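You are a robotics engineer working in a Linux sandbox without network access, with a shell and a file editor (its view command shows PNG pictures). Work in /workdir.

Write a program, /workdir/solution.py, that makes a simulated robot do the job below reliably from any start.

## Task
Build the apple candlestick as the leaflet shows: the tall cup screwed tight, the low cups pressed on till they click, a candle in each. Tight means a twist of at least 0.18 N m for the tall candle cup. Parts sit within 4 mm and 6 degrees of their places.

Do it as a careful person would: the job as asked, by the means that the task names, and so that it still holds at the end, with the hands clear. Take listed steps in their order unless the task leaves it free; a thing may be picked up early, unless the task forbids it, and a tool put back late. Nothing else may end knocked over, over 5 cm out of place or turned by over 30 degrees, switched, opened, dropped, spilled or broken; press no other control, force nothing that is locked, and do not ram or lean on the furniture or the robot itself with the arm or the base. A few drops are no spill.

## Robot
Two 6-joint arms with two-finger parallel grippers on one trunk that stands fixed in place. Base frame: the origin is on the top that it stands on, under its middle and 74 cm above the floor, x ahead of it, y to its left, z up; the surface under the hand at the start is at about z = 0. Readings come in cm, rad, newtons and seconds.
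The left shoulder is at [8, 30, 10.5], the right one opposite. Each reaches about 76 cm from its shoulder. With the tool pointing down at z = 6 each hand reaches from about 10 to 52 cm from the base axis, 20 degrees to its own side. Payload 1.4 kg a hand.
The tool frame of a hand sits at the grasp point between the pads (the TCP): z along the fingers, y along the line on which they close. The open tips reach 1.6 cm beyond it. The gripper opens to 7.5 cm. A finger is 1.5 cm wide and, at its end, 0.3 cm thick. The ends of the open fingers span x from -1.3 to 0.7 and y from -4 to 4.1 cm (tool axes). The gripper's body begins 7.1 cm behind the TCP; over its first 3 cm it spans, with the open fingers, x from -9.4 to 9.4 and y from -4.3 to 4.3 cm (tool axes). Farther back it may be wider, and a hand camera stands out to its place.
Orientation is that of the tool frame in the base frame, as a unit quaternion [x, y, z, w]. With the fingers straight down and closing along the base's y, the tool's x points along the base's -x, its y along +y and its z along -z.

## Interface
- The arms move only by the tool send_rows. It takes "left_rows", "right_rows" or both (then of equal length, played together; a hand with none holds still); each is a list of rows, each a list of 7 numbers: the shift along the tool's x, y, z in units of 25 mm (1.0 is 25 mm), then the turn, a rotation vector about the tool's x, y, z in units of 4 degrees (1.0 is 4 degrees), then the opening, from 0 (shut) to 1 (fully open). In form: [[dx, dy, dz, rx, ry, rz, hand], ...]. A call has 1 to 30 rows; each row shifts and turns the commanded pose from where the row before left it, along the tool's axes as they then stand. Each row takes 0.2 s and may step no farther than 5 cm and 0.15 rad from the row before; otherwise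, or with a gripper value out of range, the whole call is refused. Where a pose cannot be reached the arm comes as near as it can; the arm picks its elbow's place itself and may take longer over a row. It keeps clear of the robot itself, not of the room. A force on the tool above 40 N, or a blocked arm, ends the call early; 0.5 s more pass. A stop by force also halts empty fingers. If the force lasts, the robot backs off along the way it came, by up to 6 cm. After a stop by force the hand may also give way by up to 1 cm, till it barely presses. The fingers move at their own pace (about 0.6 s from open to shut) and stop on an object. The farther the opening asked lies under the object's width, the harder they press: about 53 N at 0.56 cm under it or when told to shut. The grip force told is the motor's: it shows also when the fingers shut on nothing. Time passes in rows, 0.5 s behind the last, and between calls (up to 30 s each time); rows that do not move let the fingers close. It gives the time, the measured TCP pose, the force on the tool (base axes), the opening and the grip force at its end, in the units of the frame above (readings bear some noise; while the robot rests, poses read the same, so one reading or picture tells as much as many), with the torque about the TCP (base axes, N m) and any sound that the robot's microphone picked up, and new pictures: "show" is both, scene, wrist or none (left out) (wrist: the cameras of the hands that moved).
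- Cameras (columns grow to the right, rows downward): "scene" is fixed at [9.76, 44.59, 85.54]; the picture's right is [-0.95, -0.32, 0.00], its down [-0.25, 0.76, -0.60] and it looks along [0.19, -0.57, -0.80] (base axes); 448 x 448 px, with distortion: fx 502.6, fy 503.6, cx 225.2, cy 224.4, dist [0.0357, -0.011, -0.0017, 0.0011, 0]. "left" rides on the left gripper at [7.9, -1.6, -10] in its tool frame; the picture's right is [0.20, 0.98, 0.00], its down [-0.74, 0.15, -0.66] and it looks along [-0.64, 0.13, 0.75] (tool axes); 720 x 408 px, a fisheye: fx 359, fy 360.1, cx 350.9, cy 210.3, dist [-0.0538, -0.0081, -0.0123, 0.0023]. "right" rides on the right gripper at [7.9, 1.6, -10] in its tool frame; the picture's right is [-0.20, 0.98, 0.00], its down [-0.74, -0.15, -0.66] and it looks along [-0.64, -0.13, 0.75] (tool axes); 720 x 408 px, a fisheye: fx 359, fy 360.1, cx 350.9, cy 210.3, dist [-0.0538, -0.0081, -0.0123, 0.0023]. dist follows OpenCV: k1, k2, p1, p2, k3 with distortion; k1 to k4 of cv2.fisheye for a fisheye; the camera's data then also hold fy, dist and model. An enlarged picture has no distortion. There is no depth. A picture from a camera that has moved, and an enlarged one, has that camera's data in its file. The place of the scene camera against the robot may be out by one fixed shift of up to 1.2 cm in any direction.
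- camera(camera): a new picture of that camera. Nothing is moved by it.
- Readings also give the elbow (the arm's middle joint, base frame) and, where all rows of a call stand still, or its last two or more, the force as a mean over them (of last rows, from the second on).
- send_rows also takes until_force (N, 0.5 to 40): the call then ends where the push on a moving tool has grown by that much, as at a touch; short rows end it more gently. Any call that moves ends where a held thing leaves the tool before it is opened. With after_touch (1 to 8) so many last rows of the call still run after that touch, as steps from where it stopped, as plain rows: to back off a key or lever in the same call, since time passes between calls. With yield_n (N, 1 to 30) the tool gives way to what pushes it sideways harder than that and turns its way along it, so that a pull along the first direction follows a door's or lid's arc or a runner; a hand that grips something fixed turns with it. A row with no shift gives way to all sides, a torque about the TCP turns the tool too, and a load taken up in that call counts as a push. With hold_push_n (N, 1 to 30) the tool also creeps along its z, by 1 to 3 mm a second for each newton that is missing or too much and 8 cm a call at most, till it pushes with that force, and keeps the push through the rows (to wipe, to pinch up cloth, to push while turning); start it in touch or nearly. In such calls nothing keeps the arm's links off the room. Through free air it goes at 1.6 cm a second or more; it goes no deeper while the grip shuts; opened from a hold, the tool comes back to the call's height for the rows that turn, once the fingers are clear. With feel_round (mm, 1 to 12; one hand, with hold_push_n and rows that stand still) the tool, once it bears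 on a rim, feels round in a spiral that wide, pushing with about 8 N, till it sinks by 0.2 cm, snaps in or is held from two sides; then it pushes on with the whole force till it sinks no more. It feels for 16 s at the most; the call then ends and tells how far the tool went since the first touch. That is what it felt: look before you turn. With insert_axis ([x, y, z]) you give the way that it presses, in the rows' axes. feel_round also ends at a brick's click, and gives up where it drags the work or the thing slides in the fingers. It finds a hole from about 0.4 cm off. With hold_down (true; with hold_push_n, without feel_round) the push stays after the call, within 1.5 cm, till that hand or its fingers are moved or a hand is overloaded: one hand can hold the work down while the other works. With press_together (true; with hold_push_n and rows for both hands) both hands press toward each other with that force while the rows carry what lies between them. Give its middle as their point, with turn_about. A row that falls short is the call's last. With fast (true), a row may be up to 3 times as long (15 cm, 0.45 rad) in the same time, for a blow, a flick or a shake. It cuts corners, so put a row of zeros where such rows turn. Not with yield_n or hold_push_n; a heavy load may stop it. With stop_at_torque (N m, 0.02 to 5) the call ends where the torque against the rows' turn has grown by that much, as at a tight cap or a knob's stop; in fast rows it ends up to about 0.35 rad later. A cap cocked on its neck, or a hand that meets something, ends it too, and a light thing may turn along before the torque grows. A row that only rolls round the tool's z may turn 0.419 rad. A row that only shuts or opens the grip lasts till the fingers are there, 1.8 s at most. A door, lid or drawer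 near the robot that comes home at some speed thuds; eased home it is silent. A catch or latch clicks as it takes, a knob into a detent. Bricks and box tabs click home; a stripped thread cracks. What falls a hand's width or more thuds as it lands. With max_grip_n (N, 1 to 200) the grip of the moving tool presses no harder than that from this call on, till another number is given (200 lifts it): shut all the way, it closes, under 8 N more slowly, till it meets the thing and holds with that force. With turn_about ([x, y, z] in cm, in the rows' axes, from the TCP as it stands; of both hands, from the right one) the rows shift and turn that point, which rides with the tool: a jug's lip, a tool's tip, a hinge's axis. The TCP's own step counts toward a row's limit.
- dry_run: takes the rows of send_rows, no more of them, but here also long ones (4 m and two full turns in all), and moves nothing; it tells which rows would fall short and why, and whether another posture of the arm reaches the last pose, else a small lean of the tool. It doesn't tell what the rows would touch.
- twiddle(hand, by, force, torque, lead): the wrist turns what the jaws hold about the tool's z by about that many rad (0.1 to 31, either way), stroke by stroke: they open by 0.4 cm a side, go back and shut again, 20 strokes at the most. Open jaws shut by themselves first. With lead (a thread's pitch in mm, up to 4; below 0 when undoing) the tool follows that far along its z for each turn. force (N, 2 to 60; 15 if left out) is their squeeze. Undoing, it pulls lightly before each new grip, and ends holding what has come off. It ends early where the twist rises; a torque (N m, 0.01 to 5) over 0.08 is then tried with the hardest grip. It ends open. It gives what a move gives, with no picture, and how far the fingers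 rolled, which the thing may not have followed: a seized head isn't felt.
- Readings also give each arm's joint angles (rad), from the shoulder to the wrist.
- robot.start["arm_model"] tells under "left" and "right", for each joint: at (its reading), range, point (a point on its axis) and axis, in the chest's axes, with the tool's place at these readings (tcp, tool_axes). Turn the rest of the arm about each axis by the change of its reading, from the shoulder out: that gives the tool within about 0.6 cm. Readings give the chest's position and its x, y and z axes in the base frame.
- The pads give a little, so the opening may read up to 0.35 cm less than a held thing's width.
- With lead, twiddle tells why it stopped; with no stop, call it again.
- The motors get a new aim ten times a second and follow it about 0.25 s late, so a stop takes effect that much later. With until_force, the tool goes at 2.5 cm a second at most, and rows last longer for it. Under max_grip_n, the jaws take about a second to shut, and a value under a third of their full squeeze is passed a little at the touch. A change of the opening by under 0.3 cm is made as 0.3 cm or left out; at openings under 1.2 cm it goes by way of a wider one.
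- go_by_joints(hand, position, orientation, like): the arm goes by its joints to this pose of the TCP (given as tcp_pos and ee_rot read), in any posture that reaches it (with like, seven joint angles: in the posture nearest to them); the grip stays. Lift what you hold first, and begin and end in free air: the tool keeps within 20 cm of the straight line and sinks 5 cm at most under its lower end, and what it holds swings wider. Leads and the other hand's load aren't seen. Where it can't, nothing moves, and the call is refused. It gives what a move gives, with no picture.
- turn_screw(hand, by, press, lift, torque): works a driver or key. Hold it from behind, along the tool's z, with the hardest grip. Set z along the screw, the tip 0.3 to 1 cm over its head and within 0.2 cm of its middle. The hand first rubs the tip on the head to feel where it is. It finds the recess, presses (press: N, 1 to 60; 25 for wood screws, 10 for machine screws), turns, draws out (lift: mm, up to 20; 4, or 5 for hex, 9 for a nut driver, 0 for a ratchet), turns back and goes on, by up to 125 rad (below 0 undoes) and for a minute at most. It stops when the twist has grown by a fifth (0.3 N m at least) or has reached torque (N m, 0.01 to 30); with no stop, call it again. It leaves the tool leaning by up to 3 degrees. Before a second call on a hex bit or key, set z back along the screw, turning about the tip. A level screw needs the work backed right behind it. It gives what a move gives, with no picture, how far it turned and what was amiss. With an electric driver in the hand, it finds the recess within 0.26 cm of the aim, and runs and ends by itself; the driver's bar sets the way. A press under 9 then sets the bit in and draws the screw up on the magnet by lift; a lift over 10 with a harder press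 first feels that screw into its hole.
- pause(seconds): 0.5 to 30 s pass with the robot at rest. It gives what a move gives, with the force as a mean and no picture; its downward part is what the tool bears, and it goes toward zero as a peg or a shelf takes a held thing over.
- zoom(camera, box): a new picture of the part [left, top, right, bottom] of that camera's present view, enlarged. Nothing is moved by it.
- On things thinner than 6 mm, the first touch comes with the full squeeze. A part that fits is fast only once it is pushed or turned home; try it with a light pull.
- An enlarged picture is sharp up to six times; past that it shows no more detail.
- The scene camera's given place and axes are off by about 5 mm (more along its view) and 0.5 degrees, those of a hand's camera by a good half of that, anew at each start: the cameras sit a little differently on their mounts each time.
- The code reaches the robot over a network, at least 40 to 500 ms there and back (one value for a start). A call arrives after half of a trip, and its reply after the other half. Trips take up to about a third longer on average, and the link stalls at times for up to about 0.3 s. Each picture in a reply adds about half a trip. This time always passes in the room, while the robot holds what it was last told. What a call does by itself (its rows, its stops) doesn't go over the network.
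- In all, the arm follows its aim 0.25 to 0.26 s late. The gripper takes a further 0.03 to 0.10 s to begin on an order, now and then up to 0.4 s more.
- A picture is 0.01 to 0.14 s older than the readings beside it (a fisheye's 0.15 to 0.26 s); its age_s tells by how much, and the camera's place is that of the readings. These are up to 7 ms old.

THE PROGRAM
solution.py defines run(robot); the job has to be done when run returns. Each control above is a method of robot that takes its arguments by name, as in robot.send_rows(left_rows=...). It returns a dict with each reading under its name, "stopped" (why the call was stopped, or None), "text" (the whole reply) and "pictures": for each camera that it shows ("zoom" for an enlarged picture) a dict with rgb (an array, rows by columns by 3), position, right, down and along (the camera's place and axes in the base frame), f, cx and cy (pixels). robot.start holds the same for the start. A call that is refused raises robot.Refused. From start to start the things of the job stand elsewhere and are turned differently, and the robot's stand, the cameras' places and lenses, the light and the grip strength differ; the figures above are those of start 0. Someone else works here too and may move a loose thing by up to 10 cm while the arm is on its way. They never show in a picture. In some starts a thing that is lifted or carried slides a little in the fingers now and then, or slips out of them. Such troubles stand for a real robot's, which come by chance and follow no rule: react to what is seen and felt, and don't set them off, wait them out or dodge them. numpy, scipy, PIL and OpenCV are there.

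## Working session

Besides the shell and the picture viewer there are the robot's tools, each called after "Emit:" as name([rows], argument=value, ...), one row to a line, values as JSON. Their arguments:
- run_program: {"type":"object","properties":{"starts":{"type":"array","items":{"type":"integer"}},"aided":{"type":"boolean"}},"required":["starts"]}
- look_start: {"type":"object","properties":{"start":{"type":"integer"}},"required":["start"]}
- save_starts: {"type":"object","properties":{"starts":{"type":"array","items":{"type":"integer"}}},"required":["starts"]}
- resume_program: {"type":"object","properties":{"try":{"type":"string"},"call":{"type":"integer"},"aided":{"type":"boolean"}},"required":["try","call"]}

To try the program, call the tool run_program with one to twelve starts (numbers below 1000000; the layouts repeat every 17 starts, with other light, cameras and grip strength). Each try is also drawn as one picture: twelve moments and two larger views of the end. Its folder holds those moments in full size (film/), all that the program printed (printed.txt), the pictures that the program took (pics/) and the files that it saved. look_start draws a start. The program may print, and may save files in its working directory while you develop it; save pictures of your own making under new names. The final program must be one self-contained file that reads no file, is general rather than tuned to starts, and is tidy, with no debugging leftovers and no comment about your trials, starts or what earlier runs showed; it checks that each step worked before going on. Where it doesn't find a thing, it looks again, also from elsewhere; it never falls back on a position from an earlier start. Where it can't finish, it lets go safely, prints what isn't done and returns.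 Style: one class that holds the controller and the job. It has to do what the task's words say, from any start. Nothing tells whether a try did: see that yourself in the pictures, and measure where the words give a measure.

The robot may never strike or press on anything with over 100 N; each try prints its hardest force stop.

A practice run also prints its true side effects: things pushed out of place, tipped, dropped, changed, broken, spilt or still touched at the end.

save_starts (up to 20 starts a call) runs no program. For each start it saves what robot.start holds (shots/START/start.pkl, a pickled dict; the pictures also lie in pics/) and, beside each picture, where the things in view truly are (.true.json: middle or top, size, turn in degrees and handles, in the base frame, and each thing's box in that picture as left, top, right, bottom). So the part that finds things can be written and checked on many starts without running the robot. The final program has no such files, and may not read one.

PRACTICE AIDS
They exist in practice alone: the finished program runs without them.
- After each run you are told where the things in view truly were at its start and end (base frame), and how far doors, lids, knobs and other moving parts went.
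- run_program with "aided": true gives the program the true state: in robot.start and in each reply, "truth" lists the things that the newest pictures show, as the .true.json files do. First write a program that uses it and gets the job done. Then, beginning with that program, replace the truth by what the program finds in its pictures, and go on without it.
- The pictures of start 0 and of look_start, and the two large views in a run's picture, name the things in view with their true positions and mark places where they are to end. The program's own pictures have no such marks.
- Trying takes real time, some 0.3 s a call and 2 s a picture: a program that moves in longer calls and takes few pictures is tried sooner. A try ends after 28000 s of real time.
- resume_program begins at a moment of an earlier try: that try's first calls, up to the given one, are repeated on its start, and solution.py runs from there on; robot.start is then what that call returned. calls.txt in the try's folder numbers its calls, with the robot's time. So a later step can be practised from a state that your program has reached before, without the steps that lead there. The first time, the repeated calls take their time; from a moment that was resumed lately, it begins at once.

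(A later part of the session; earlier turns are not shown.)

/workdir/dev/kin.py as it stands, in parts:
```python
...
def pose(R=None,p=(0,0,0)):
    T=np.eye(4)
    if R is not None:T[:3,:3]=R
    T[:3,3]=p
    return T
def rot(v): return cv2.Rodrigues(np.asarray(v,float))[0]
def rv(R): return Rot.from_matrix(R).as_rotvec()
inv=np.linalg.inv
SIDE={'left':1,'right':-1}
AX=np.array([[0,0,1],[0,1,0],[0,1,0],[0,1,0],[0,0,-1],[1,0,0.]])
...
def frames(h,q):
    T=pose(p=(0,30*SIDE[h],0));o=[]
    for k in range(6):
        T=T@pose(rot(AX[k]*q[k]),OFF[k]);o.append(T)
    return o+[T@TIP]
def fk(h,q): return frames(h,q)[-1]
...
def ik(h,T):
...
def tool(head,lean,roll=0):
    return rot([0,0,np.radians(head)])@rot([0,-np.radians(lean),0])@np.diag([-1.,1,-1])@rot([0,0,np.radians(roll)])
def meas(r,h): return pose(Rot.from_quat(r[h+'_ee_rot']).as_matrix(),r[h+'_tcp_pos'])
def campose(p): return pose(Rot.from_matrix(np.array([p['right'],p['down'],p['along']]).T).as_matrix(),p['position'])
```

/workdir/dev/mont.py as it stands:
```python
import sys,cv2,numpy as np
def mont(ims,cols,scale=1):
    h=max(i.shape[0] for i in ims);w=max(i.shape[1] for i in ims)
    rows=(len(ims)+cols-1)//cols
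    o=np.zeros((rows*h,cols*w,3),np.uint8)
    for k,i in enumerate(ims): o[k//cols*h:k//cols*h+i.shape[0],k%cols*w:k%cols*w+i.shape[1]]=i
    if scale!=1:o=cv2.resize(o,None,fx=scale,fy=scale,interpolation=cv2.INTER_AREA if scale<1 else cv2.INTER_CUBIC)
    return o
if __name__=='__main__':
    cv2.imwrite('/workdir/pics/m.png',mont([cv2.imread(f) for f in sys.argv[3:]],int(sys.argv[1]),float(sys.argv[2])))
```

Emit:
run_program(starts=[5,3])

```text
start 5: the program ran to its end; ended at 290 s after 103 calls; force stops 0; side effects: none; picture: runs/004_start5/film.png
truly, at the start (base frame, cm): candlestick foot middle [32.7, 12.5, 9.1], turned -88.0 degrees; red apple bead middle [17.6, 17.7, 3.5], turned -53.0 degrees; long candle arm middle [38.5, 32.7, 2.5], turned -88.0 degrees; yellow apple bead middle [9.0, 8.2, 2.3], turned -101.0 degrees; short candle arm middle [31.5, 32.5, 2.5], turned -88.0 degrees; short candle middle [33.7, -1.5, 6.2], turned -88.0 degrees; short candle middle [33.9, -7.0, 6.2], turned -88.0 degrees; short candle middle [34.0, -12.4, 6.2], turned -88.0 degrees; short candle middle [39.8, -4.0, 6.2], turned -88.0 degrees; short candle middle [40.0, -9.4, 6.2], turned -88.0 degrees; tall candle cup middle [34.0, -17.7, 2.9], turned -179.0 degrees; low candle cup middle [28.1, 0.9, 2.9], turned -88.0 degrees; low candle cup middle [38.5, 1.8, 2.9], turned 165.0 degrees; low candle cup middle [20.2, -16.5, 2.9], turned -70.0 degrees; low candle cup middle [39.5, -17.5, 2.9], turned 5.0 degrees; candlestick work board middle [30.7, 12.5, 1.5], turned -88.0 degrees
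truly, at the end (base frame, cm): candlestick foot middle [32.7, 12.5, 9.1], turned -88.0 degrees; red apple bead middle [17.6, 17.7, 3.5], turned -53.0 degrees; long candle arm middle [38.5, 32.7, 2.5], turned -88.0 degrees; yellow apple bead middle [9.0, 8.2, 2.3], turned -101.0 degrees; short candle arm middle [31.5, 32.5, 2.5], turned -88.0 degrees; short candle middle [33.7, -1.5, 6.2], turned -88.0 degrees; short candle middle [33.9, -7.0, 6.2], turned -88.0 degrees; short candle middle [34.0, -12.4, 6.2], turned -88.0 degrees; short candle middle [39.8, -4.0, 6.2], turned -88.0 degrees; short candle middle [40.0, -9.4, 6.2], turned -88.0 degrees; tall candle cup middle [34.0, -17.7, 2.9], turned -179.0 degrees; low candle cup middle [28.1, 0.9, 2.9], turned -88.0 degrees; low candle cup middle [38.5, 1.8, 2.9], turned 165.0 degrees; low candle cup middle [20.2, -16.5, 2.9], turned -70.0 degrees; low candle cup middle [39.5, -17.5, 2.9], turned 5.0 degrees; candlestick work board middle [30.7, 12.5, 1.5], turned -88.0 degrees
3] [-0.457 -0.111  0.344] [-0.7, 0.3, -0.8] 506.0
right 3 [-0.433 -0.501  0.153  1.455 -0.37  -0.469] [ 0.296 -0.195  0.31 ] [ 0.795 -0.481  0.019] [0.6, 0.7, 0.9] 506.0
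right 4 [ 0.688 -0.312  0.149  1.325 -0.141 -0.825] [-0.227 -0.168  0.232] [-0.076 -0.376  0.691] [0.2, 0.3, 0.8] 506.0
right 5 [ 0.919 -0.079 -0.004  1.123 -0.088  0.49 ] [-0.11  -0.397 -0.233] [ 0.169  0.694 -0.177] [0.8, -0.8, -0.4] 506.0
right 6 [-0.045 -0.179  0.069  0.995 -0.521 -1.213] [ 0.007  0.022 -0.301] [-0.541  0.622  0.485] [0.5, 0.2, 0.7] 506.0
right 7 [ 0.879 -0.162  0.048  1.267 -0.056 -0.455] [-0.002 -0.049 -0.125] [-0.196 -0.165 -0.337] [0.0, -0.3, -0.6] 506.0
right 8 [ 0.985  0.055 -0.258  1.156 -0.14  -0.844] [-0.097 -0.631 -0.197] [-0.052  0.665  0.923] [-0.3, -1.1, -0.8] 506.0
right 9 [ 0.401 -0.073 -0.07   1.451  0.08  -0.294] [ 0.311  0.318 -0.024] [-0.08  -0.594 -0.568] [1.1, 0.0, 0.1] 506.0
right 10 [ 0.714 -0.182 -0.036  1.429 -0.285 -1.309] [ 0.021 -0.154 -0.123] [-0.445  0.574  0.974] [-0.3, -0.5, -0.8] 506.0
right 11 [ 0.662  0.441 -0.572  1.218 -0.559 -1.017] [-0.354 -0.306  0.009] [-0.194  0.571 -0.161] [-0.9, -0.3, -1.2] 506.0
right 12 [ 0.756 -0.245  0.064  1.343 -0.327 -1.222] [0.206 0.109 0.066] [ 0.151 -0.465  0.74 ] [0.9, 0.8, 0.6] 506.0
right 13 [ 0.442  0.191 -0.29   1.281  0.395  0.185] [-0.446  0.023 -0.147] [-0.611  0.831 -0.894] [-0.8, -0.8, -0.2] 506.0
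right 14 [ 0.088 -0.204  0.211  0.993 -0.504 -0.064] [ 0.015 -0.045 -0.055] [0.451 0.662 0.509] [0.6, -0.2, 0.3] 506.0
right 15 [ 0.52  -0.276  0.019  1.306 -0.01   0.088] [ 0.167 -0.057 -0.382] [-0.241  0.513 -0.426] [-0.3, -0.2, 0.0] 506.0
right 16 [ 0.57   0.213 -0.382  1.308 -0.513 -0.698] [-0.116 -0.469 -0.155] [0.117 0.758 0.794] [-1.1, -0.2, -1.0] 506.0
right 17 [ 0.886 -0.065 -0.118  1.2   -0.029  0.01 ] [ 0.155  0.01  -0.228] [-0.495  0.734 -0.093] [0.3, 0.3, 0.0] 506.0
right 18 [ 0.015 -0.439  0.199  1.424 -0.439 -1.08 ] [ 0.317 -0.117  0.095] [ 0.622  0.443 -0.108] [0.5, 0.4, 1.5] 506.0
right 19 [ 0.746 -0.391  0.184  1.216 -0.077 -0.768] [-0.238 -0.342 -0.364] [-0.789  0.281  0.003] [0.1, -0.3, -0.5] 506.0
right 20 [ 0.644  0.409 -0.673  1.138 -0.488 -0.281] [-0.162 -0.153  0.007] [ 0.102  0.136 -0.721] [-0.1, 0.5, 0.4] 506.0
right 21 [ 0.644 -0.224  0.009  1.312 -0.15  -0.039] [ 0.358  0.157 -0.016] [-0.186 -0.512 -0.129] [0.8, -0.7, 1.5] 506.0
right 22 [ 0.715 -0.008 -0.236  1.478  0.012  0.685] [-0.098 -0.126 -0.173] [-0.362 -0.103 -0.338] [0.0, -0.3, -0.8] 506.0
1798705902.739558

start 3: the program ran to its end; ended at 297 s after 103 calls; force stops 0; side effects: none; picture: runs/004_start3/film.png
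truly, at the start (base frame, cm): candlestick foot middle [38.0, 2.0, 9.1], turned -90.0 degrees; red apple bead middle [30.0, 27.3, 3.5], turned -166.0 degrees; long candle arm middle [44.5, 22.0, 2.5], turned -90.0 degrees; yellow apple bead middle [13.8, -10.1, 2.3], turned -121.0 degrees; short candle arm middle [37.5, 22.0, 2.5], turned -90.0 degrees; short candle middle [38.5, -12.0, 6.2], turned -90.0 degrees; short candle middle [38.5, -17.5, 6.2], turned -90.0 degrees; short candle middle [38.5, -23.0, 6.2], turned -90.0 degrees; short candle middle [44.5, -14.7, 6.2], turned -90.0 degrees; short candle middle [44.5, -20.2, 6.2], turned -90.0 degrees; tall candle cup middle [47.0, -24.5, 2.9], turned 105.0 degrees; low candle cup middle [34.0, -11.0, 2.9], turned 87.0 degrees; low candle cup middle [33.0, -16.5, 2.9], turned -90.0 degrees; low candle cup middle [23.1, 6.6, 2.9], turned -40.0 degrees; low candle cup middle [24.5, -26.3, 2.9], turned -98.0 degrees; candlestick work board middle [36.0, 2.0, 1.5], turned -90.0 degrees
truly, at the end (base frame, cm): candlestick foot middle [38.0, 2.0, 9.1], turned -90.0 degrees; red apple bead middle [30.0, 27.3, 3.5], turned -166.0 degrees; long candle arm middle [44.5, 22.0, 2.5], turned -90.0 degrees; yellow apple bead middle [13.8, -10.1, 2.3], turned -121.0 degrees; short candle arm middle [37.5, 22.0, 2.5], turned -90.0 degrees; short candle middle [38.5, -12.0, 6.2], turned -90.0 degrees; short candle middle [38.5, -17.5, 6.2], turned -90.0 degrees; short candle middle [38.5, -23.0, 6.2], turned -90.0 degrees; short candle middle [44.5, -14.7, 6.2], turned -90.0 degrees; short candle middle [44.5, -20.2, 6.2], turned -90.0 degrees; tall candle cup middle [47.0, -24.5, 2.9], turned 105.0 degrees; low candle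 cup middle [34.0, -11.0, 2.9], turned 87.0 degrees; low candle cup middle [33.0, -16.5, 2.9], turned -90.0 degrees; low candle cup middle [23.1, 6.6, 2.9], turned -40.0 degrees; low candle cup middle [24.5, -26.3, 2.9], turned -98.0 degrees
5  0.344 -0.033] [-0.643 -0.141  0.171] [0.3, 0.3, -0.6] 506.0
right 3 [-0.433 -0.501  0.153  1.455 -0.37  -0.469] [ 0.296 -0.205  0.2  ] [ 0.665 -0.017  0.087] [0.0, -0.3, 0.7] 506.0
right 4 [ 0.688 -0.312  0.149  1.325 -0.141 -0.825] [-0.277 -0.308 -0.128] [-0.458  0.208  0.784] [-0.3, -0.3, -1.2] 506.0
right 5 [ 0.919 -0.079 -0.004  1.123 -0.088  0.49 ] [-0.22  -0.497 -0.133] [0.206 0.774 0.086] [-0.8, -1.2, -0.3] 506.0
right 6 [-0.045 -0.179  0.069  0.995 -0.521 -1.213] [-0.023  0.092 -0.271] [-0.642  0.684  0.679] [-0.3, 1.2, 0.6] 506.0
right 7 [ 0.879 -0.162  0.048  1.267 -0.056 -0.455] [0.268 0.161 0.115] [ 0.136 -1.115 -0.228] [0.6, -0.1, 0.8] 506.0
right 8 [ 0.985  0.055 -0.258  1.156 -0.14  -0.844] [-0.057 -0.661 -0.187] [0.033 0.817 0.703] [-0.2, -2.0, -1.0] 506.0
right 9 [ 0.401 -0.073 -0.07   1.451  0.08  -0.294] [0.261 0.308 0.006] [-0.438 -0.357 -0.763] [-0.9, 1.4, 0.3] 506.0
right 10 [ 0.714 -0.182 -0.036  1.429 -0.285 -1.309] [ 0.251 -0.164 -0.053] [-0.142  0.46   0.672] [0.8, 0.4, 0.4] 506.0
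right 11 [ 0.662  0.441 -0.572  1.218 -0.559 -1.017] [-0.354 -0.286  0.059] [-0.251  0.565 -0.312] [-0.3, -1.4, -1.1] 506.0
right 12 [ 0.756 -0.245  0.064  1.343 -0.327 -1.222] [0.106 0.189 0.026] [ 0.054 -0.573  0.614] [0.3, 0.7, 0.3] 506.0
right 13 [ 0.442  0.191 -0.29   1.281  0.395  0.185] [-0.386  0.093 -0.027] [-0.76   0.469 -0.696] [-0.8, -0.9, -0.8] 506.0
right 14 [ 0.088 -0.204  0.211  0.993 -0.504 -0.064] [ 0.025 -0.085 -0.085] [0.192 0.762 0.492] [1.2, 0.6, 1.0] 506.0
right 15 [ 0.52  -0.276  0.019  1.306 -0.01   0.088] [ 0.147 -0.007 -0.442] [-0.401  0.447 -0.154] [-0.3, -0.6, -0.9] 506.0
right 16 [ 0.57   0.213 -0.382  1.308 -0.513 -0.698] [ 0.104 -0.319  0.025] [0.53  0.205 0.648] [-0.5, 0.0, 0.2] 506.0
right 17 [ 0.886 -0.065 -0.118  1.2   -0.029  0.01 ] [ 0.045 -0.1   -0.158] [-0.637  0.674 -0.212] [0.2, 0.6, 0.5] 506.0
right 18 [ 0.015 -0.439  0.199  1.424 -0.439 -1.08 ] [ 0.397 -0.087  0.115] [0.289 0.187 0.107] [-0.5, 0.1, -0.1] 506.0
right 19 [ 0.746 -0.391  0.184  1.216 -0.077 -0.768] [-0.178 -0.242 -0.184] [-0.485  0.088 -0.117] [0.7, -0.8, -0.9] 506.0
right 20 [ 0.644  0.409 -0.673  1.138 -0.488 -0.281] [-0.102 -0.133  0.027] [ 0.157  0.047 -0.753] [-0.9, -0.8, -1.4] 506.0
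right 21 [ 0.644 -0.224  0.009  1.312 -0.15  -0.039] [0.128 0.277 0.034] [-0.477 -0.302 -0.529] [1.0, 0.1, 0.5] 506.0
right 22 [ 0.715 -0.008 -0.236  1.478  0.012  0.685] [-0.088 -0.256 -0.153] [-0.574 -0.005 -0.183] [-0.8, 0.0, -1.1] 506.0
1798705895.4865468
```

```bash
cd /workdir; head -1 runs/004_start*/printed.txt
python3 dev/mont.py 5 0.42 $(ls runs/004_start5/pics/*zoom.png | awk 'NR%3==0')
```

```text
==> runs/004_start3/printed.txt <==
1798705644.3009424

==> runs/004_start5/printed.txt <==
1798705645.9145858
```

View /workdir/pics/m.png

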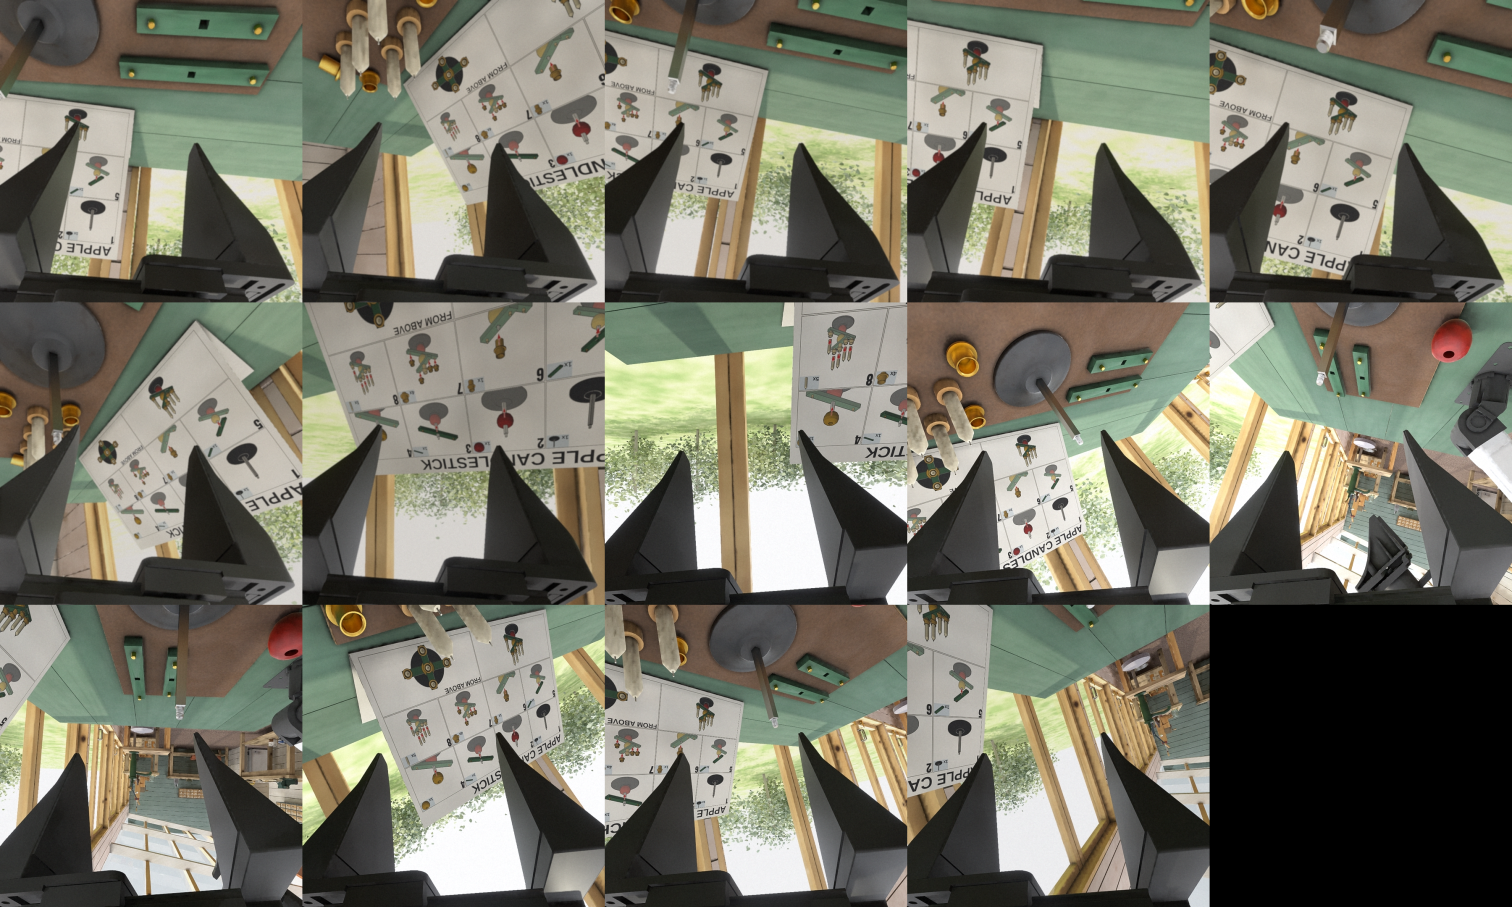

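```bash
cd /workdir; cat > dev/ba.py <<'E'
import sys;sys.path.insert(0,'/workdir/dev')
from kin import *
import scipy.sparse as sp, scipy.sparse.linalg as spl
def feats(z,mask=None):
    g=cv2.cvtColor(z['rgb'],cv2.COLOR_RGB2GRAY)
    k,d=cv2.SIFT_create(2500,contrastThreshold=0.02,enable_precise_upscale=True).detectAndCompute(g,mask)
    u=(np.array([x.pt for x in k])-[z['cx'],z['cy']])/z['f']
    return u,np.sqrt(d/d.sum(1,keepdims=True))
def tracks(F,Ts):
    n=len(F);par={}
    def find(a):
        while par.setdefault(a,a)!=a:a=par[a]
        return a
    for i in range(n):
        for j in range(i):
            if Ts[i][:3,2]@Ts[j][:3,2]<0.5:continue
            S=F[i][1]@F[j][1].T;b=S.argmax(1);s1=S[np.arange(len(b)),b].copy();mut=S.argmax(0)[b]==np.arange(len(b));S[np.arange(len(b)),b]=0
            ok=mut&((1-s1)<0.55*(1-S.max(1)));a=np.nonzero(ok)[0];b=b[ok]
            if len(a)<15:continue
            E,m=cv2.findEssentialMat(F[i][0][a],F[j][0][b],np.eye(3),cv2.USAC_FAST,0.999,0.002)
            if m is None or m.sum()<14:continue
            m=m.ravel()>0
            ra=np.c_[F[i][0][a],np.ones(len(a))]@Ts[i][:3,:3].T;rb=np.c_[F[j][0][b],np.ones(len(a))]@Ts[j][:3,:3].T
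            nn=np.cross(Ts[i][:3,3]-Ts[j][:3,3],ra);nn/=np.linalg.norm(nn,axis=1)[:,None]
            m&=np.abs((nn*rb).sum(1))<0.2
            for x,y in zip(a[m],b[m]):par[find((i,x))]=find((j,y))
    g={}
    for k in list(par):g.setdefault(find(k),[]).append(k)
    return [v for v in g.values() if len(v)>=3 and len({a for a,b in v})==len(v)]
def skew(v):
    S=np.zeros(v.shape+(3,));S[...,0,1]=-v[...,2];S[...,0,2]=v[...,1];S[...,1,2]=-v[...,0];return S-np.swapaxes(S,-1,-2)
def ba(F,T0,tr,it=40):
    n=len(T0);T=np.array(T0).copy();T0=np.array(T0)
    ci=np.array([a for t in tr for a,b in t]);pi=np.array([k for k,t in enumerate(tr) for _ in t]);u=np.array([F[a][0][b] for t in tr for a,b in t])
    an=np.array([t[0][0] for t in tr]);X=np.array([[*F[t[0][0]][0][t[0][1]],0.015] for t in tr]);A=T0[an][pi]
    for k in range(it):
        sc=max(0.001,0.1*0.75**k)
        R=T[ci,:3,:3];Rt=R.transpose(0,2,1);b=A[:,:3,3]-T[ci,:3,3]
        M=Rt@np.stack([A[:,:3,0],A[:,:3,1],b],2);c=(M@X[pi][:,:,None])[...,0]+(Rt@A[:,:3,2:3])[...,0]
        c[:,2]=np.maximum(c[:,2],0.05)
        e=c[:,:2]/c[:,2:]-u;P=np.zeros((len(e),2,3));P[:,0,0]=P[:,1,1]=1/c[:,2];P[:,:,2]=-c[:,:2]/c[:,2:]**2
        w=1/(1+(e**2).sum(1)/sc**2)**(0.5 if k<20 else 1)/sc
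        Jp=P@M*w[:,None,None];Jc=P@np.concatenate([skew(c),-Rt*X[pi,2][:,None,None]],2)*w[:,None,None];ew=e*w[:,None]
        V=np.zeros((len(X),3,3));np.add.at(V,pi,Jp.transpose(0,2,1)@Jp);V+=np.diag([10,10,1e4]);gp=np.zeros((len(X),3));np.add.at(gp,pi,(Jp*ew[:,:,None]).sum(1))
        U=np.zeros((n,6,6));np.add.at(U,ci,Jc.transpose(0,2,1)@Jc);gc=np.zeros((n,6));np.add.at(gc,ci,(Jc*ew[:,:,None]).sum(1))
        pw=np.array([1/0.06]*3+[1/1.]*3)**2;U+=np.diag(pw);gc+=pw*np.c_[rv(T0[:,:3,:3].transpose(0,2,1)@T[:,:3,:3]),T[:,:3,3]-T0[:,:3,3]]
        W=np.zeros((n,len(X),6,3));W[ci,pi]=Jc.transpose(0,2,1)@Jp;Vi=inv(V)
        Y=(W@Vi).transpose(0,2,1,3).reshape(6*n,-1);W=W.transpose(0,2,1,3).reshape(6*n,-1)
        S=sp.block_diag(list(U)).toarray()-Y@W.T;d=-np.linalg.solve(S,gc.ravel()-Y@gp.ravel())
        X+=-(Vi@(gp+(W.T@d).reshape(-1,3))[:,:,None])[...,0];X[:,2]=np.clip(X[:,2],-0.0005,0.15);d=d.reshape(n,6)
        T[:,:3,:3]=T[:,:3,:3]@Rot.from_rotvec(d[:,:3]).as_matrix();T[:,:3,3]+=d[:,3:]
    en=np.linalg.norm(e,axis=1);print('tracks',len(tr),'median px',np.median(en)*506,'inl',(en<0.003).mean())
    return T,np.bincount(ci[en<0.003],minlength=n),S-np.diag(np.tile(pw,n))
if __name__=='__main__':
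  for d in sys.argv[1:]:
    CAM,log=pickle.load(open(d+'/log.pkl','rb'))
    mask={h:cv2.erode((np.percentile([l['z']['rgb'].max(2) for l in log if l['h']==h],70,axis=0)>105).astype(np.uint8),np.ones((21,21))) for h in SIDE}
    for m in mask.values(): m[480:,:130]=0;m[480:,590:]=0
    F=[feats(l['z'],mask[l['h']]) for l in log];T0=[campose(l['z']) for l in log]
    T,cnt,S=ba(F,T0,tracks(F,T0));pickle.dump((T,cnt,S),open(d+'/ba.pkl','wb'))
    for i,l in enumerate(log):
        if i%2:continue
        h=l['h'];A=T0[i]@inv(CAM[h]);B=T[i]@inv(CAM[h])
        print(h[0],cnt[i],np.degrees(rv(A[:3,:3].T@B[:3,:3])).round(1),(B[:3,3]-A[:3,3]).round(2))
E
time python3 dev/ba.py runs/004_start5 runs/004_start3
```

```text
tracks 2259 median px 0.18845715126041515 inl 0.9257995397190699
l 34 [-2.2  1.8 -0.2] [-1.05 -0.24 -0.9 ]
l 207 [-0.3  1.6 -0.8] [-0.44 -0.06 -0.7 ]
l 103 [-1.   0.6 -0.9] [ 0.77 -0.56 -0.28]
l 302 [-0.6  0.8 -1.2] [ 1.19  0.1  -0.63]
l 411 [-1.5  1.1 -0.9] [-0.18 -0.26 -0.46]
l 363 [-1.3  0.5 -1.4] [ 1.42  0.03 -0.39]
l 162 [-0.9  0.1 -1.2] [ 1.35 -0.61 -0.  ]
l 429 [-0.9  1.1 -1.1] [ 0.23  0.15 -0.73]
l 444 [-0.4  1.  -1. ] [ 0.71 -0.36  0.01]
l 237 [-1.4  2.2 -1. ] [-1.06 -0.05 -1.04]
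l 468 [-1.4  1.5 -1.2] [ 1.09  0.47 -0.53]
r 307 [-4.  -2.9  3.5] [-1.36  1.3   1.47]
r 220 [ 2.  -5.  -0.8] [ 1.75 -1.66  2.19]
r 228 [-3.6 -2.3  2.3] [-1.18  1.22  1.22]
r 152 [-0.4 -4.4  2.5] [-0.96  0.62  0.76]
r 204 [ 0.1 -5.1  2.4] [0.81 0.53 0.73]
r 81 [ 1.1 -2.4  0.3] [-0.73  0.41  0.25]
r 173 [-2.5 -4.7  3.8] [1.07 1.11 0.44]
r 337 [-2.2 -4.3  2.2] [0.43 0.81 1.49]
r 282 [-2.4 -3.7  2.5] [-1.08  1.19  0.99]
r 274 [ 1.1 -4.5  2.3] [-0.38  0.19  1.25]
r 278 [-1.8 -4.   1.9] [-0.22  0.81  1.35]
tracks 2155 median px 0.1868829210535688 inl 0.9144357407247998
l 5 [-0.6 -0.6  4. ] [-0.56 -0.56 -0.69]
l 197 [-0.8  0.3  4.1] [-0.81 -0.31 -0.02]
l 110 [0.3 2.  4.1] [-0.47 -0.26 -0.93]
l 194 [0.7 2.1 4. ] [-0.34 -0.14  0.11]
l 257 [-1.6 -0.8  4.5] [-0.45  0.1  -0.24]
l 164 [-2.   1.1  4.4] [0.04 0.29 0.  ]
l 9 [-1.2  2.8  4.1] [0.54 0.04 0.48]
l 259 [-1.6 -0.4  4. ] [-0.48  0.12  0.11]
l 211 [-2.2  0.6  4.5] [0.08 0.23 0.23]
l 218 [-0.2  0.6  3.4] [-1.11 -0.66 -0.48]
l 286 [-1.7  0.7  4.5] [-0.32  0.3   0.18]
r 464 [ 2.5  2.9 -1.1] [ 0.75 -0.8  -1.17]
r 316 [-0.8  1.6  1.4] [ 0.54  0.67 -0.31]
r 361 [3.5 2.4 0.2] [ 0.66 -0.95 -1.07]
r 247 [0.2 4.1 0.3] [ 0.48 -0.86 -0.79]
r 249 [0.7 2.8 0. ] [ 0.3  -0.24 -0.15]
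r 136 [-2.   3.6  1.6] [-0.14 -0.37 -0.75]
r 201 [ 1.6  1.8 -0.9] [ 0.45 -0.37 -0.  ]
r 369 [1.7 2.6 0.1] [ 0.4  -0.49 -0.59]
r 358 [ 1.8  3.7 -0.1] [ 0.51 -0.79 -0.96]
r 330 [-1.1  3.6  0.1] [ 0.35 -0.63 -0.83]
r 414 [1.6 3.3 0.2] [ 0.3  -0.47 -0.7 ]
real	0m29.784s
user	0m49.207s
sys	0m2.251s
```

```bash
cd /workdir; cat > dev/fitkin.py <<'E'
import sys;sys.path.insert(0,'/workdir/dev')
from kin import *
from scipy.optimize import least_squares
def grav(h,q):
    F=frames(h,q);ms=[(1,1.3,[0,0,13]),(2,1.0,[12,0,5]),(3,.45,[6,0,0]),(4,.4,[0,0,0]),(5,.7,[8,0,0])]
    t=np.zeros(6)
    for k in range(6):
        for j,m,c in ms:
            if j>=k:t[k]+=np.cross((F[j]@[*c,1])[:3]-F[k][:3,3],[0,0,-m*.098])@(F[k][:3,:3]@AX[k])
    return t
for d in sys.argv[1:]:
    CAM,log=pickle.load(open(d+'/log.pkl','rb'));T,cnt,S=pickle.load(open(d+'/ba.pkl','rb'))
    Q=[ik(l['h'],campose(l['z'])@inv(CAM[l['h']])) for l in log];Qc=[ik(l['h'],l['cmd']) for l in log]
    G=[grav(l['h'],q) for l,q in zip(log,Q)]
    D=[np.tanh((Q[i]-(Q[i-1] if i%22 else np.array([0.2*SIDE[log[i]['h']],-0.8,0.1,1.3,0,0])))/0.02) for i in range(44)]
    use=[i for i in range(44) if cnt[i]>90]
    for name,sg in dict(off=[0,0,0,0],grav=[1,0,0,0],gsign=[1,1,0,0],dirn=[1,1,1,0],all=[1,1,1,1]).items():
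        sig=np.r_[[.05]*6,[.01]*3,[.4]*3,np.array([.01,.01,.01,.02,.02,.02])*sg[0],[.02*sg[1]]*6,[.02*sg[2]]*6,[.03*sg[3]]*6]
        def res(x,full=False):
            o=[];jr=[]
            for i in use:
                h=log[i]['h'];p=x[7:].reshape(2,-1)[int(h=='right')]*sig
                q=Q[i]+p[:6]+p[12:18]*G[i]+p[18:24]*np.tanh(G[i]/0.03)+p[24:30]*D[i]+p[30:36]*(Q[i]-[0,0,0,1.2,0,0])
                C=CAM[h]@pose(rot(p[6:9]),p[9:12])
                M=fk(h,q)@C;B=pose(rot(x[:3]),x[3:6])@pose(T[i][:3,:3],T[i][:3,3]*(1+x[6]))
                o.append(np.r_[np.degrees(rv(M[:3,:3].T@B[:3,:3])),B[:3,3]-M[:3,3]])
                if full:jr.append(np.degrees(ik(h,B@inv(C))-q))
            if full:return np.array(o),np.array(jr)
            return np.r_[np.ravel(o)/0.1,x[7:]]
        x=least_squares(res,np.zeros(7+72),max_nfev=6).x;o,jr=res(x,True)
        print(name,o.std(0),jr.std(0))
        if name in('dirn','all'):
            for p in x[7:].reshape(2,-1)*sig:
                print('  off',np.degrees(p[:6]).round(2),'he',np.degrees(p[6:9]).round(2),p[9:12].round(2));print('   ',*[np.degrees(p[k:k+6]).round(2) for k in (12,18,24,30)])
E
time python3 dev/fitkin.py runs/004_start5 runs/004_start3
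```

```text
off [0.158 0.174 0.175 0.047 0.054 0.051] [0.166 0.147 0.19  0.16  0.22  0.121]
grav [0.099 0.146 0.156 0.047 0.048 0.045] [0.151 0.084 0.141 0.108 0.167 0.127]
gsign [0.096 0.143 0.159 0.047 0.048 0.046] [0.151 0.086 0.145 0.11  0.168 0.127]
dirn [0.071 0.065 0.108 0.044 0.033 0.04 ] [0.145 0.091 0.132 0.117 0.145 0.103]
  off [ 2.72  0.35 -1.33  0.73 -1.56  2.08] he [0.15 0.11 0.08] [ 0.22  0.03 -0.05]
    [ 0.    0.03  0.22  0.03  0.91 -0.  ] [ 0.    0.06 -0.21  0.12  0.05  0.  ] [-0.16  0.05 -0.02 -0.02 -0.07 -0.07] [-0.  0.  0. -0.  0.  0.]
  off [ 2.11 -0.11  0.08 -5.9  -1.82  4.44] he [-0.15  0.   -0.01] [ 0.4  -0.51  0.1 ]
    [-0.    0.03  0.07  0.08  0.2   0.  ] [ 0.   -0.02  0.01 -0.94  0.06  0.  ] [-0.18 -0.01 -0.05 -0.05 -0.2   0.  ] [0. 0. 0. 0. 0. 0.]
all [0.071 0.066 0.103 0.043 0.032 0.041] [0.14  0.089 0.133 0.119 0.145 0.103]
  off [ 2.65  0.29 -0.72  0.74 -1.56  2.09] he [0.11 0.11 0.08] [ 0.22  0.03 -0.04]
    [-0.    0.04  0.1  -0.02 -0.08  0.  ] [-0.    0.05 -0.12  0.12  0.03 -0.  ] [-0.13  0.04 -0.03 -0.02 -0.08 -0.05] [-0.12 -0.03  0.12 -0.2  -0.59 -0.  ]
  off [ 2.12 -0.11 -0.27 -6.08 -1.82  4.43] he [-0.15 -0.   -0.01] [ 0.4  -0.51  0.1 ]
    [ 0.    0.03  0.16  0.23  0.1  -0.  ] [-0.   -0.02 -0.04 -0.97  0.05 -0.  ] [-0.16 -0.02 -0.05 -0.06 -0.19  0.01] [-0.05  0.06  0.04  0.36 -0.07 -0.05]
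off [0.154 0.152 0.146 0.121 0.074 0.106] [0.196 0.411 0.539 0.314 0.169 0.158]
grav [0.084 0.121 0.125 0.105 0.068 0.111] [0.196 0.297 0.454 0.262 0.1   0.177]
gsign [0.078 0.121 0.123 0.105 0.069 0.111] [0.195 0.298 0.455 0.262 0.097 0.176]
dirn [0.081 0.053 0.077 0.097 0.054 0.112] [0.136 0.279 0.439 0.269 0.092 0.158]
  off [-1.03  0.15  0.72  1.17 -1.63  4.15] he [-0.05 -0.44 -0.14] [-0.02 -0.1  -0.1 ]
    [-0.    0.04  0.01  0.19  0.77 -0.  ] [-0.    0.02  0.11  0.19  0.11 -0.  ] [-0.15  0.08  0.05 -0.03 -0.05 -0.04] [-0.  0. -0.  0. -0.  0.]
  off [-0.55  0.26  0.96  1.7   0.27  1.3 ] he [ 0.13 -0.01  0.02] [ 0.08 -0.31  0.52]
    [-0.    0.06  0.05  0.34  0.87  0.  ] [-0.    0.04  0.15  0.27  0.03 -0.  ] [-0.15  0.05  0.04  0.01 -0.05 -0.04] [0. 0. 0. 0. 0. 0.]
all [0.072 0.048 0.071 0.064 0.055 0.106] [0.13  0.2   0.347 0.248 0.084 0.146]
  off [-1.07 -0.65  3.18  0.85 -1.65  4.18] he [-0.12 -0.44 -0.16] [ 0.   -0.09 -0.12]
    [-0.    0.23 -0.46  0.4  -0.09 -0.  ] [ 0.   -0.1   0.51  0.14  0.08  0.  ] [-0.11  0.03 -0.01 -0.02 -0.06 -0.04] [-0.13 -0.67  0.92 -0.02 -0.56  0.06]
  off [-0.66 -0.39  1.39  1.02  0.27  1.27] he [0.13 0.   0.04] [ 0.06 -0.31  0.48]
    [ 0.    0.19  0.04  0.93  0.13 -0.  ] [ 0.   -0.06  0.22  0.16  0.02  0.  ] [-0.17  0.   -0.02 -0.03 -0.03 -0.03] [ 0.11 -0.47  0.73  1.12 -0.39 -0.  ]
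real	0m29.733s
user	0m34.623s
sys	0m0.144s
```

```bash
cd /workdir
cat > /tmp/a.py <<'E'
import sys;sys.path.insert(0,'/workdir/dev')
from kin import *
for s in (0,1,2,5):
  d=pickle.load(open(f'/workdir/shots/{s}/start.pkl','rb'))
  for h in SIDE:
    C=inv(meas(d,h))@campose(d['pictures'][h]);print(h,C[:3,3],rv(C[:3,:3]).round(4))
C=inv(meas(d,'right'))@campose(d['pictures']['right'])
rng=np.random.default_rng(0)
P=np.array([[x,y,z,1] for x,y,z in [(0,4.5,2),(0,-4.5,2),(-9.4,5,-7),(-9.4,-5,-7),(10,4,-7),(10,-4,-7)]]).T
cand=[]
while len(cand)<6000:
    q=rng.uniform([-0.6,-1.0,-0.8,0.7,-1.3,-1.9],[1.5,0.7,0.8,1.45,1.3,1.9])
    F=frames('right',q);T=F[-1];c=T@C
    if c[2,2]>-0.25:continue
    p=np.c_[(T@P)[:3],F[3][:3,3],F[4][:3,3]]
    if p[2].min()<21.5 or p[0].max()>44 or p[1].max()>10 or c[2,3]>42 or np.hypot(p[0]+1,p[1]).min()<14 or p[0].min()<8:continue
    if np.hypot(p[0,:6]-6,p[1,:6]+30).min()<12:continue
    cand.append((q,c))
pickle.dump(cand,open('/workdir/dev/cand.pkl','wb'))
# greedy: coverage with diverse directions + calibration information
G=np.array([[x,y,2.5] for x in range(0,58,4) for y in range(-52,14,4) if np.hypot(x-6,y+30)>8])
def vis(q,c):
    d=G-c[:3,3];l=d@c[:3,:3];u=l[:,:2]/np.maximum(l[:,2:],1e-3);n=np.linalg.norm(d,axis=1);d=d/n[:,None]
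    ok=(abs(u[:,0])<0.95)&(u[:,1]>-0.95)&(u[:,1]<-0.15+0.5*(abs(u[:,0])<.2))&(n<60)&(d[:,2]<-0.5)
    F=frames('right',q)
    for t in np.linspace(-.3,1,8):
        b=F[1][:3,3]*(1-t)+F[2][:3,3]*t-c[:3,3];s=np.clip(d@b,0,n);ok&=np.linalg.norm(d*s[:,None]-b,axis=1)>5
    return ok,d
V=[vis(*x) for x in cand]
def jac(q,c):
    J=[]
    for k in range(12):
        e=np.zeros(12);e[k]=1e-4
        n=fk('right',q+e[:6])@C@pose(rot(e[6:9]),e[9:]*30)
        J.append(np.r_[rv(n[:3,:3]@c[:3,:3].T)*30,n[:3,3]-c[:3,3]]/1e-4)
    g=np.zeros((6,7));g[:3,:3]=30*np.eye(3);g[3:,:3]=np.cross(np.eye(3),c[:3,3]).T;g[3:,3:6]=30*np.eye(3);g[3:,6]=c[:3,3]
    J=np.c_[np.array(J).T,g];return J.T@J
I=np.array([jac(*x) for x in cand]);H=np.eye(19)*3
M=np.array([ok[:,None,None]*(np.eye(3)-d[:,:,None]*d[:,None,:]) for ok,d in V]);A=np.tile(np.eye(3)*0.1,(len(G),1,1));sel=[]
for k in range(14):
    sc=np.linalg.slogdet(A+M)[1].mean(1)*8+np.linalg.slogdet(H+I)[1]
    i=sc.argmax();sel.append(i);A+=M[i];H+=I[i]
cnt=sum(V[i][0].astype(int) for i in sel);print(np.bincount(cnt),G[cnt<2][:,:2].tolist())
cur=np.array([0,0,0,1.3,0,0]);out=[]
while sel:
    i=min(sel,key=lambda i:np.abs(cand[i][0]-cur).sum()+3*(cand[i][0][5]-cur[5]));sel.remove(i);cur=cand[i][0];out.append(cur.round(2).tolist());print(cur.round(2),cand[i][1][:3,3].round(0),cand[i][1][:3,2].round(2))
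pickle.dump(out,open('/workdir/dev/survey.pkl','wb'))
E
time python3 /tmp/a.py
```

```text
left [ 7.867 -1.589 -9.976] [-0.598 -0.488  1.303]
right [  7.857   1.736 -10.047] [-0.512 -0.631  1.688]
left [ 7.867 -1.639 -9.963] [-0.598 -0.489  1.303]
right [ 7.812  1.56  -9.936] [-0.516 -0.633  1.69 ]
left [ 7.895 -1.585 -9.976] [-0.597 -0.489  1.304]
right [  7.972   1.68  -10.042] [-0.516 -0.633  1.689]
left [ 7.83  -1.564 -9.987] [-0.601 -0.491  1.305]
right [  7.792   1.685 -10.046] [-0.516 -0.633  1.691]
[18 20 14 19 29 29 42 39 23  4  6] [[0.0, -52.0], [0.0, -48.0], [0.0, -44.0], [0.0, -40.0], [0.0, -36.0], [0.0, -24.0], [0.0, -20.0], [0.0, -16.0], [0.0, -12.0], [0.0, 8.0], [4.0, -52.0], [4.0, -48.0], [4.0, -44.0], [4.0, -40.0], [4.0, -20.0], [4.0, -16.0], [8.0, -52.0], [8.0, -48.0], [8.0, -44.0], [8.0, -40.0], [8.0, -20.0], [8.0, -16.0], [12.0, -52.0], [12.0, -48.0], [12.0, -44.0], [12.0, -40.0], [12.0, -36.0], [12.0, -24.0], [12.0, -20.0], [16.0, -52.0], [16.0, -40.0], [16.0, -36.0], [16.0, -32.0], [16.0, -28.0], [16.0, -24.0], [16.0, -20.0], [20.0, -52.0], [20.0, -20.0]]
[-0.34 -0.03 -0.15  1.44  0.1  -1.54] [ 26. -51.  35.] [ 0.56  0.39 -0.73]
[-0.49 -0.5   0.19  1.44  0.34 -1.64] [ 12. -49.  38.] [ 0.6   0.09 -0.8 ]
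[-0.6  -0.54  0.16  1.41 -0.32 -1.77] [ 16. -48.  33.] [ 0.7   0.56 -0.44]
[ 1.06 -0.13 -0.11  1.41 -0.24 -1.78] [ 29. -10.  34.] [-0.6   0.59 -0.53]
[ 1.32  0.3  -0.33  1.42  0.97 -1.57] [26. -2. 41.] [ 0.32  0.23 -0.92]
[ 0.75 -0.66  0.47  1.39  0.79 -1.18] [ 18. -36.  35.] [ 0.6   0.35 -0.72]
[ 0.52 -0.55  0.17  1.45 -0.3  -1.28] [ 21. -32.  30.] [ 0.09  0.94 -0.33]
[-0.11 -0.59  0.18  1.44 -0.69  1.1 ] [ 14. -18.  41.] [ 0.65 -0.08 -0.76]
[ 0.01 -0.55  0.49  1.43 -0.84  1.15] [ 15. -17.  37.] [ 0.34  0.14 -0.93]
[ 0.39 -0.54  0.22  1.41  0.57  1.49] [ 22. -16.  30.] [ 0.41 -0.86 -0.29]
[ 0.51 -0.5   0.12  1.45  0.31  1.81] [ 21. -11.  36.] [ 0.4  -0.69 -0.61]
[ 0.8  -0.21 -0.08  1.41 -0.02  1.86] [18. -2. 39.] [ 0.44 -0.36 -0.82]
[ 0.7   0.24 -0.52  1.45 -0.04  1.66] [27.  4. 37.] [ 0.49 -0.37 -0.79]
[-0.36 -0.08  0.19  1.39 -0.87  1.83] [ 38. -29.  37.] [-0.14  0.26 -0.96]
real	0m35.388s
user	0m34.930s
sys	0m0.448s
```

```bash
cd /workdir; cat > /tmp/a.py <<'E'
import sys;sys.path.insert(0,'/workdir/dev')
from kin import *
for d in ('runs/004_start5','runs/004_start3'):
  CAM,log=pickle.load(open(d+'/log.pkl','rb'))
  for h in SIDE:
    C=np.array([inv(meas(l['r'],h))@campose(l['z']) for l in log if l['h']==h]);print(C[:,:3,3].mean(0),C[:,:3,3].std(0),rv(C[:,:3,:3]).mean(0).round(4).tolist(),rv(C[:,:3,:3]).std(0),CAM[h][:3,3])
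E
python3 /tmp/a.py
cat dev/kin.py > solution.py; python3 -c "
import pickle;print('SURVEY=',pickle.load(open('dev/survey.pkl','rb')))" >> solution.py; cat >> solution.py <<'E'
def run(robot):
    log=[];r=robot.start
    CAM={h:inv(meas(r,h))@campose(r['pictures'][h]) for h in SIDE}
    cmd={h:meas(r,h) for h in SIDE};truth=r['truth'];fe=r['pictures']['left'];last=[r]
    def go(h,T,g=1):
        q0=ik(h,cmd[h]);q1=ik(h,T);n=int(max(np.abs(q1-q0).sum()/0.11,2))+3
        rows=[]
        for i in range(1,n+1):
            u=i/n;u=0.5*u+0.5*(3*u*u-2*u**3)
            N=fk(h,q0+(q1-q0)*u);D=inv(cmd[h])@N;cmd[h]=N
            rows.append([*(D[:3,3]/2.5),*(np.degrees(rv(D[:3,:3]))/4),g])
        rows+=[[0]*6+[g]]*3
        for i in range(0,len(rows),30):
            r=robot.send_rows(**{h+'_rows':np.array(rows[i:i+30]).tolist()})
            if r['stopped'] or 'reach' in r['text']:print(r['stopped'],r['text'][-200:])
        last[0]=r
        return r
    def shot(h,box,tag):
        z=robot.zoom(camera=h,box=box)['pictures']['zoom']
        log.append(dict(h=h,r={k:v for k,v in last[0].items() if k!='pictures'},z=z,cmd=cmd[h],tag=tag,box=box))
    def aim(h,p,rad,tag):
        c=(inv(meas(last[0],h)@CAM[h])@[*p,1])[:3]
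        if c[2]<3:return
        u=cv2.fisheye.distortPoints((c[:2]/c[2]).reshape(1,1,2),np.array([[fe['f'],0,fe['cx']],[0,fe['fy'],fe['cy']],[0,0,1]]),fe['dist']).ravel()
        s=360*rad/np.linalg.norm(c)+18
        if 60<u[0]<660 and 10<u[1]<(400 if tag=='grip' else 200):shot(h,[int(max(u[0]-s,0)),int(max(u[1]-s,0)),int(min(u[0]+s,720)),int(min(u[1]+s,408))],tag)
    def park(h): return fk(h,[0.4*SIDE[h],-0.6,0.1,1.3,0,0])
    for h in SIDE: go(h,pose(tool(0,25),[40,30*SIDE[h],20]));go(h,park(h))
    for h in SIDE:
        s=-SIDE[h]
        for q in SURVEY:
            go(h,fk(h,np.array(q)*[s,1,1,1,s,s]));shot(h,[130,20,572,400],'survey')
            for i,t in enumerate(truth):
                if i in (0,1,4,6,10,11):
                    aim(h,np.array(t['centre'])+[0,0,6*(i==0)],5 if i in (4,6) else 3,t['name'])
        go(h,park(h))
    go('left',pose(tool(-80,35),[27,12,32]))
    for hd,ln,rl,g in [(0,45,0,1),(0,45,0,0),(0,70,90,1),(0,70,90,0.4),(0,70,-90,1),(90,70,0,1)]:
        T=pose(tool(hd,ln,rl),[35,-12,30]);go('right',T,g);aim('left',(T@[0,0,-5,1])[:3],10,'grip');shot('right',[170,10,550,390],'own')
    pickle.dump((CAM,log),open('log.pkl','wb'))
E
```

```text
[ 7.889 -1.603 -9.987] [0.029 0.02  0.015] [-0.6, -0.4891, 1.3044] [0.001 0.001 0.001] [ 7.83  -1.564 -9.987]
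[ 7.791  1.628 -9.987] [0.015 0.063 0.022] [-0.5149, -0.6345, 1.6892] [0.001 0.001 0.001] [  7.792   1.685 -10.046]
[  7.905  -1.624 -10.011] [0.025 0.036 0.022] [-0.599, -0.488, 1.3032] [0.001 0.001 0.001] [ 7.877 -1.599 -9.99 ]
[  7.828   1.7   -10.02 ] [0.046 0.038 0.033] [-0.5146, -0.6316, 1.6901] [0.001 0.001 0.001] [  7.917   1.705 -10.058]
```

Emit:
run_program(starts=[2], aided=true)

```text
start 2: the program ran to its end; ended at 280 s after 144 calls; force stops 0; side effects: none; picture: runs/005_start2/film.png
truly, at the start (base frame, cm): candlestick foot middle [32.6, 2.0, 9.1], turned -88.0 degrees; red apple bead middle [3.3, 10.9, 2.6], turned -142.0 degrees; long candle arm middle [38.5, 22.2, 2.5], turned -88.0 degrees; yellow apple bead middle [25.3, 17.3, 3.5], turned -14.0 degrees; short candle arm middle [31.5, 22.0, 2.5], turned -88.0 degrees; short candle middle [33.5, -11.9, 6.2], turned -88.0 degrees; short candle middle [33.7, -17.4, 6.2], turned -88.0 degrees; short candle middle [33.9, -22.9, 6.2], turned -88.0 degrees; short candle middle [39.6, -14.5, 6.2], turned -88.0 degrees; short candle middle [39.8, -19.9, 6.2], turned -88.0 degrees; tall candle cup middle [19.9, 1.1, 2.9], turned 149.0 degrees; low candle cup middle [28.0, -9.6, 2.9], turned -88.0 degrees; low candle cup middle [28.2, -16.6, 2.9], turned -88.0 degrees; low candle cup middle [16.8, -24.8, 1.8], turned -101.0 degrees; low candle cup middle [33.0, -31.6, 1.8], turned -171.0 degrees; candlestick work board middle [30.6, 2.0, 1.5], turned -88.0 degrees
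truly, at the end (base frame, cm): candlestick foot middle [32.6, 2.0, 9.1], turned -88.0 degrees; red apple bead middle [3.3, 10.9, 2.6], turned -142.0 degrees; long candle arm middle [38.5, 22.2, 2.5], turned -88.0 degrees; yellow apple bead middle [25.3, 17.3, 3.5], turned -14.0 degrees; short candle arm middle [31.5, 22.0, 2.5], turned -88.0 degrees; short candle middle [33.5, -11.9, 6.2], turned -88.0 degrees; short candle middle [33.7, -17.4, 6.2], turned -88.0 degrees; short candle middle [33.9, -22.9, 6.2], turned -88.0 degrees; short candle middle [39.6, -14.5, 6.2], turned -88.0 degrees; short candle middle [39.8, -19.9, 6.2], turned -88.0 degrees; tall candle cup middle [19.9, 1.1, 2.9], turned 149.0 degrees; low candle cup middle [28.0, -9.6, 2.9], turned -88.0 degrees; low candle cup middle [28.2, -16.6, 2.9], turned -88.0 degrees; low candle cup middle [16.8, -24.8, 1.8], turned -101.0 degrees; low candle cup middle [33.0, -31.6, 1.8], turned -171.0 degrees; candlestick work board middle [30.6, 2.0, 1.5], turned -88.0 degrees
None 03]
right_elbow: [-5.8, -24.9, 32.3]
left joints allow a turn about the tool's z of: [1.571, -0.349]
chest position: [0.01, -0.0, 10.49]
chest axes: [[1.0, 0.0, 0.0], [0.0, 1.0, 0.0], [0.0, 0.0, 1.0]]
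None 03]
right_elbow: [-5.8, -24.9, 32.3]
left joints allow a turn about the tool's z of: [1.571, -0.349]
chest position: [0.01, -0.0, 10.49]
chest axes: [[1.0, 0.0, 0.0], [0.0, 1.0, 0.0], [0.0, 0.0, 1.0]]
```

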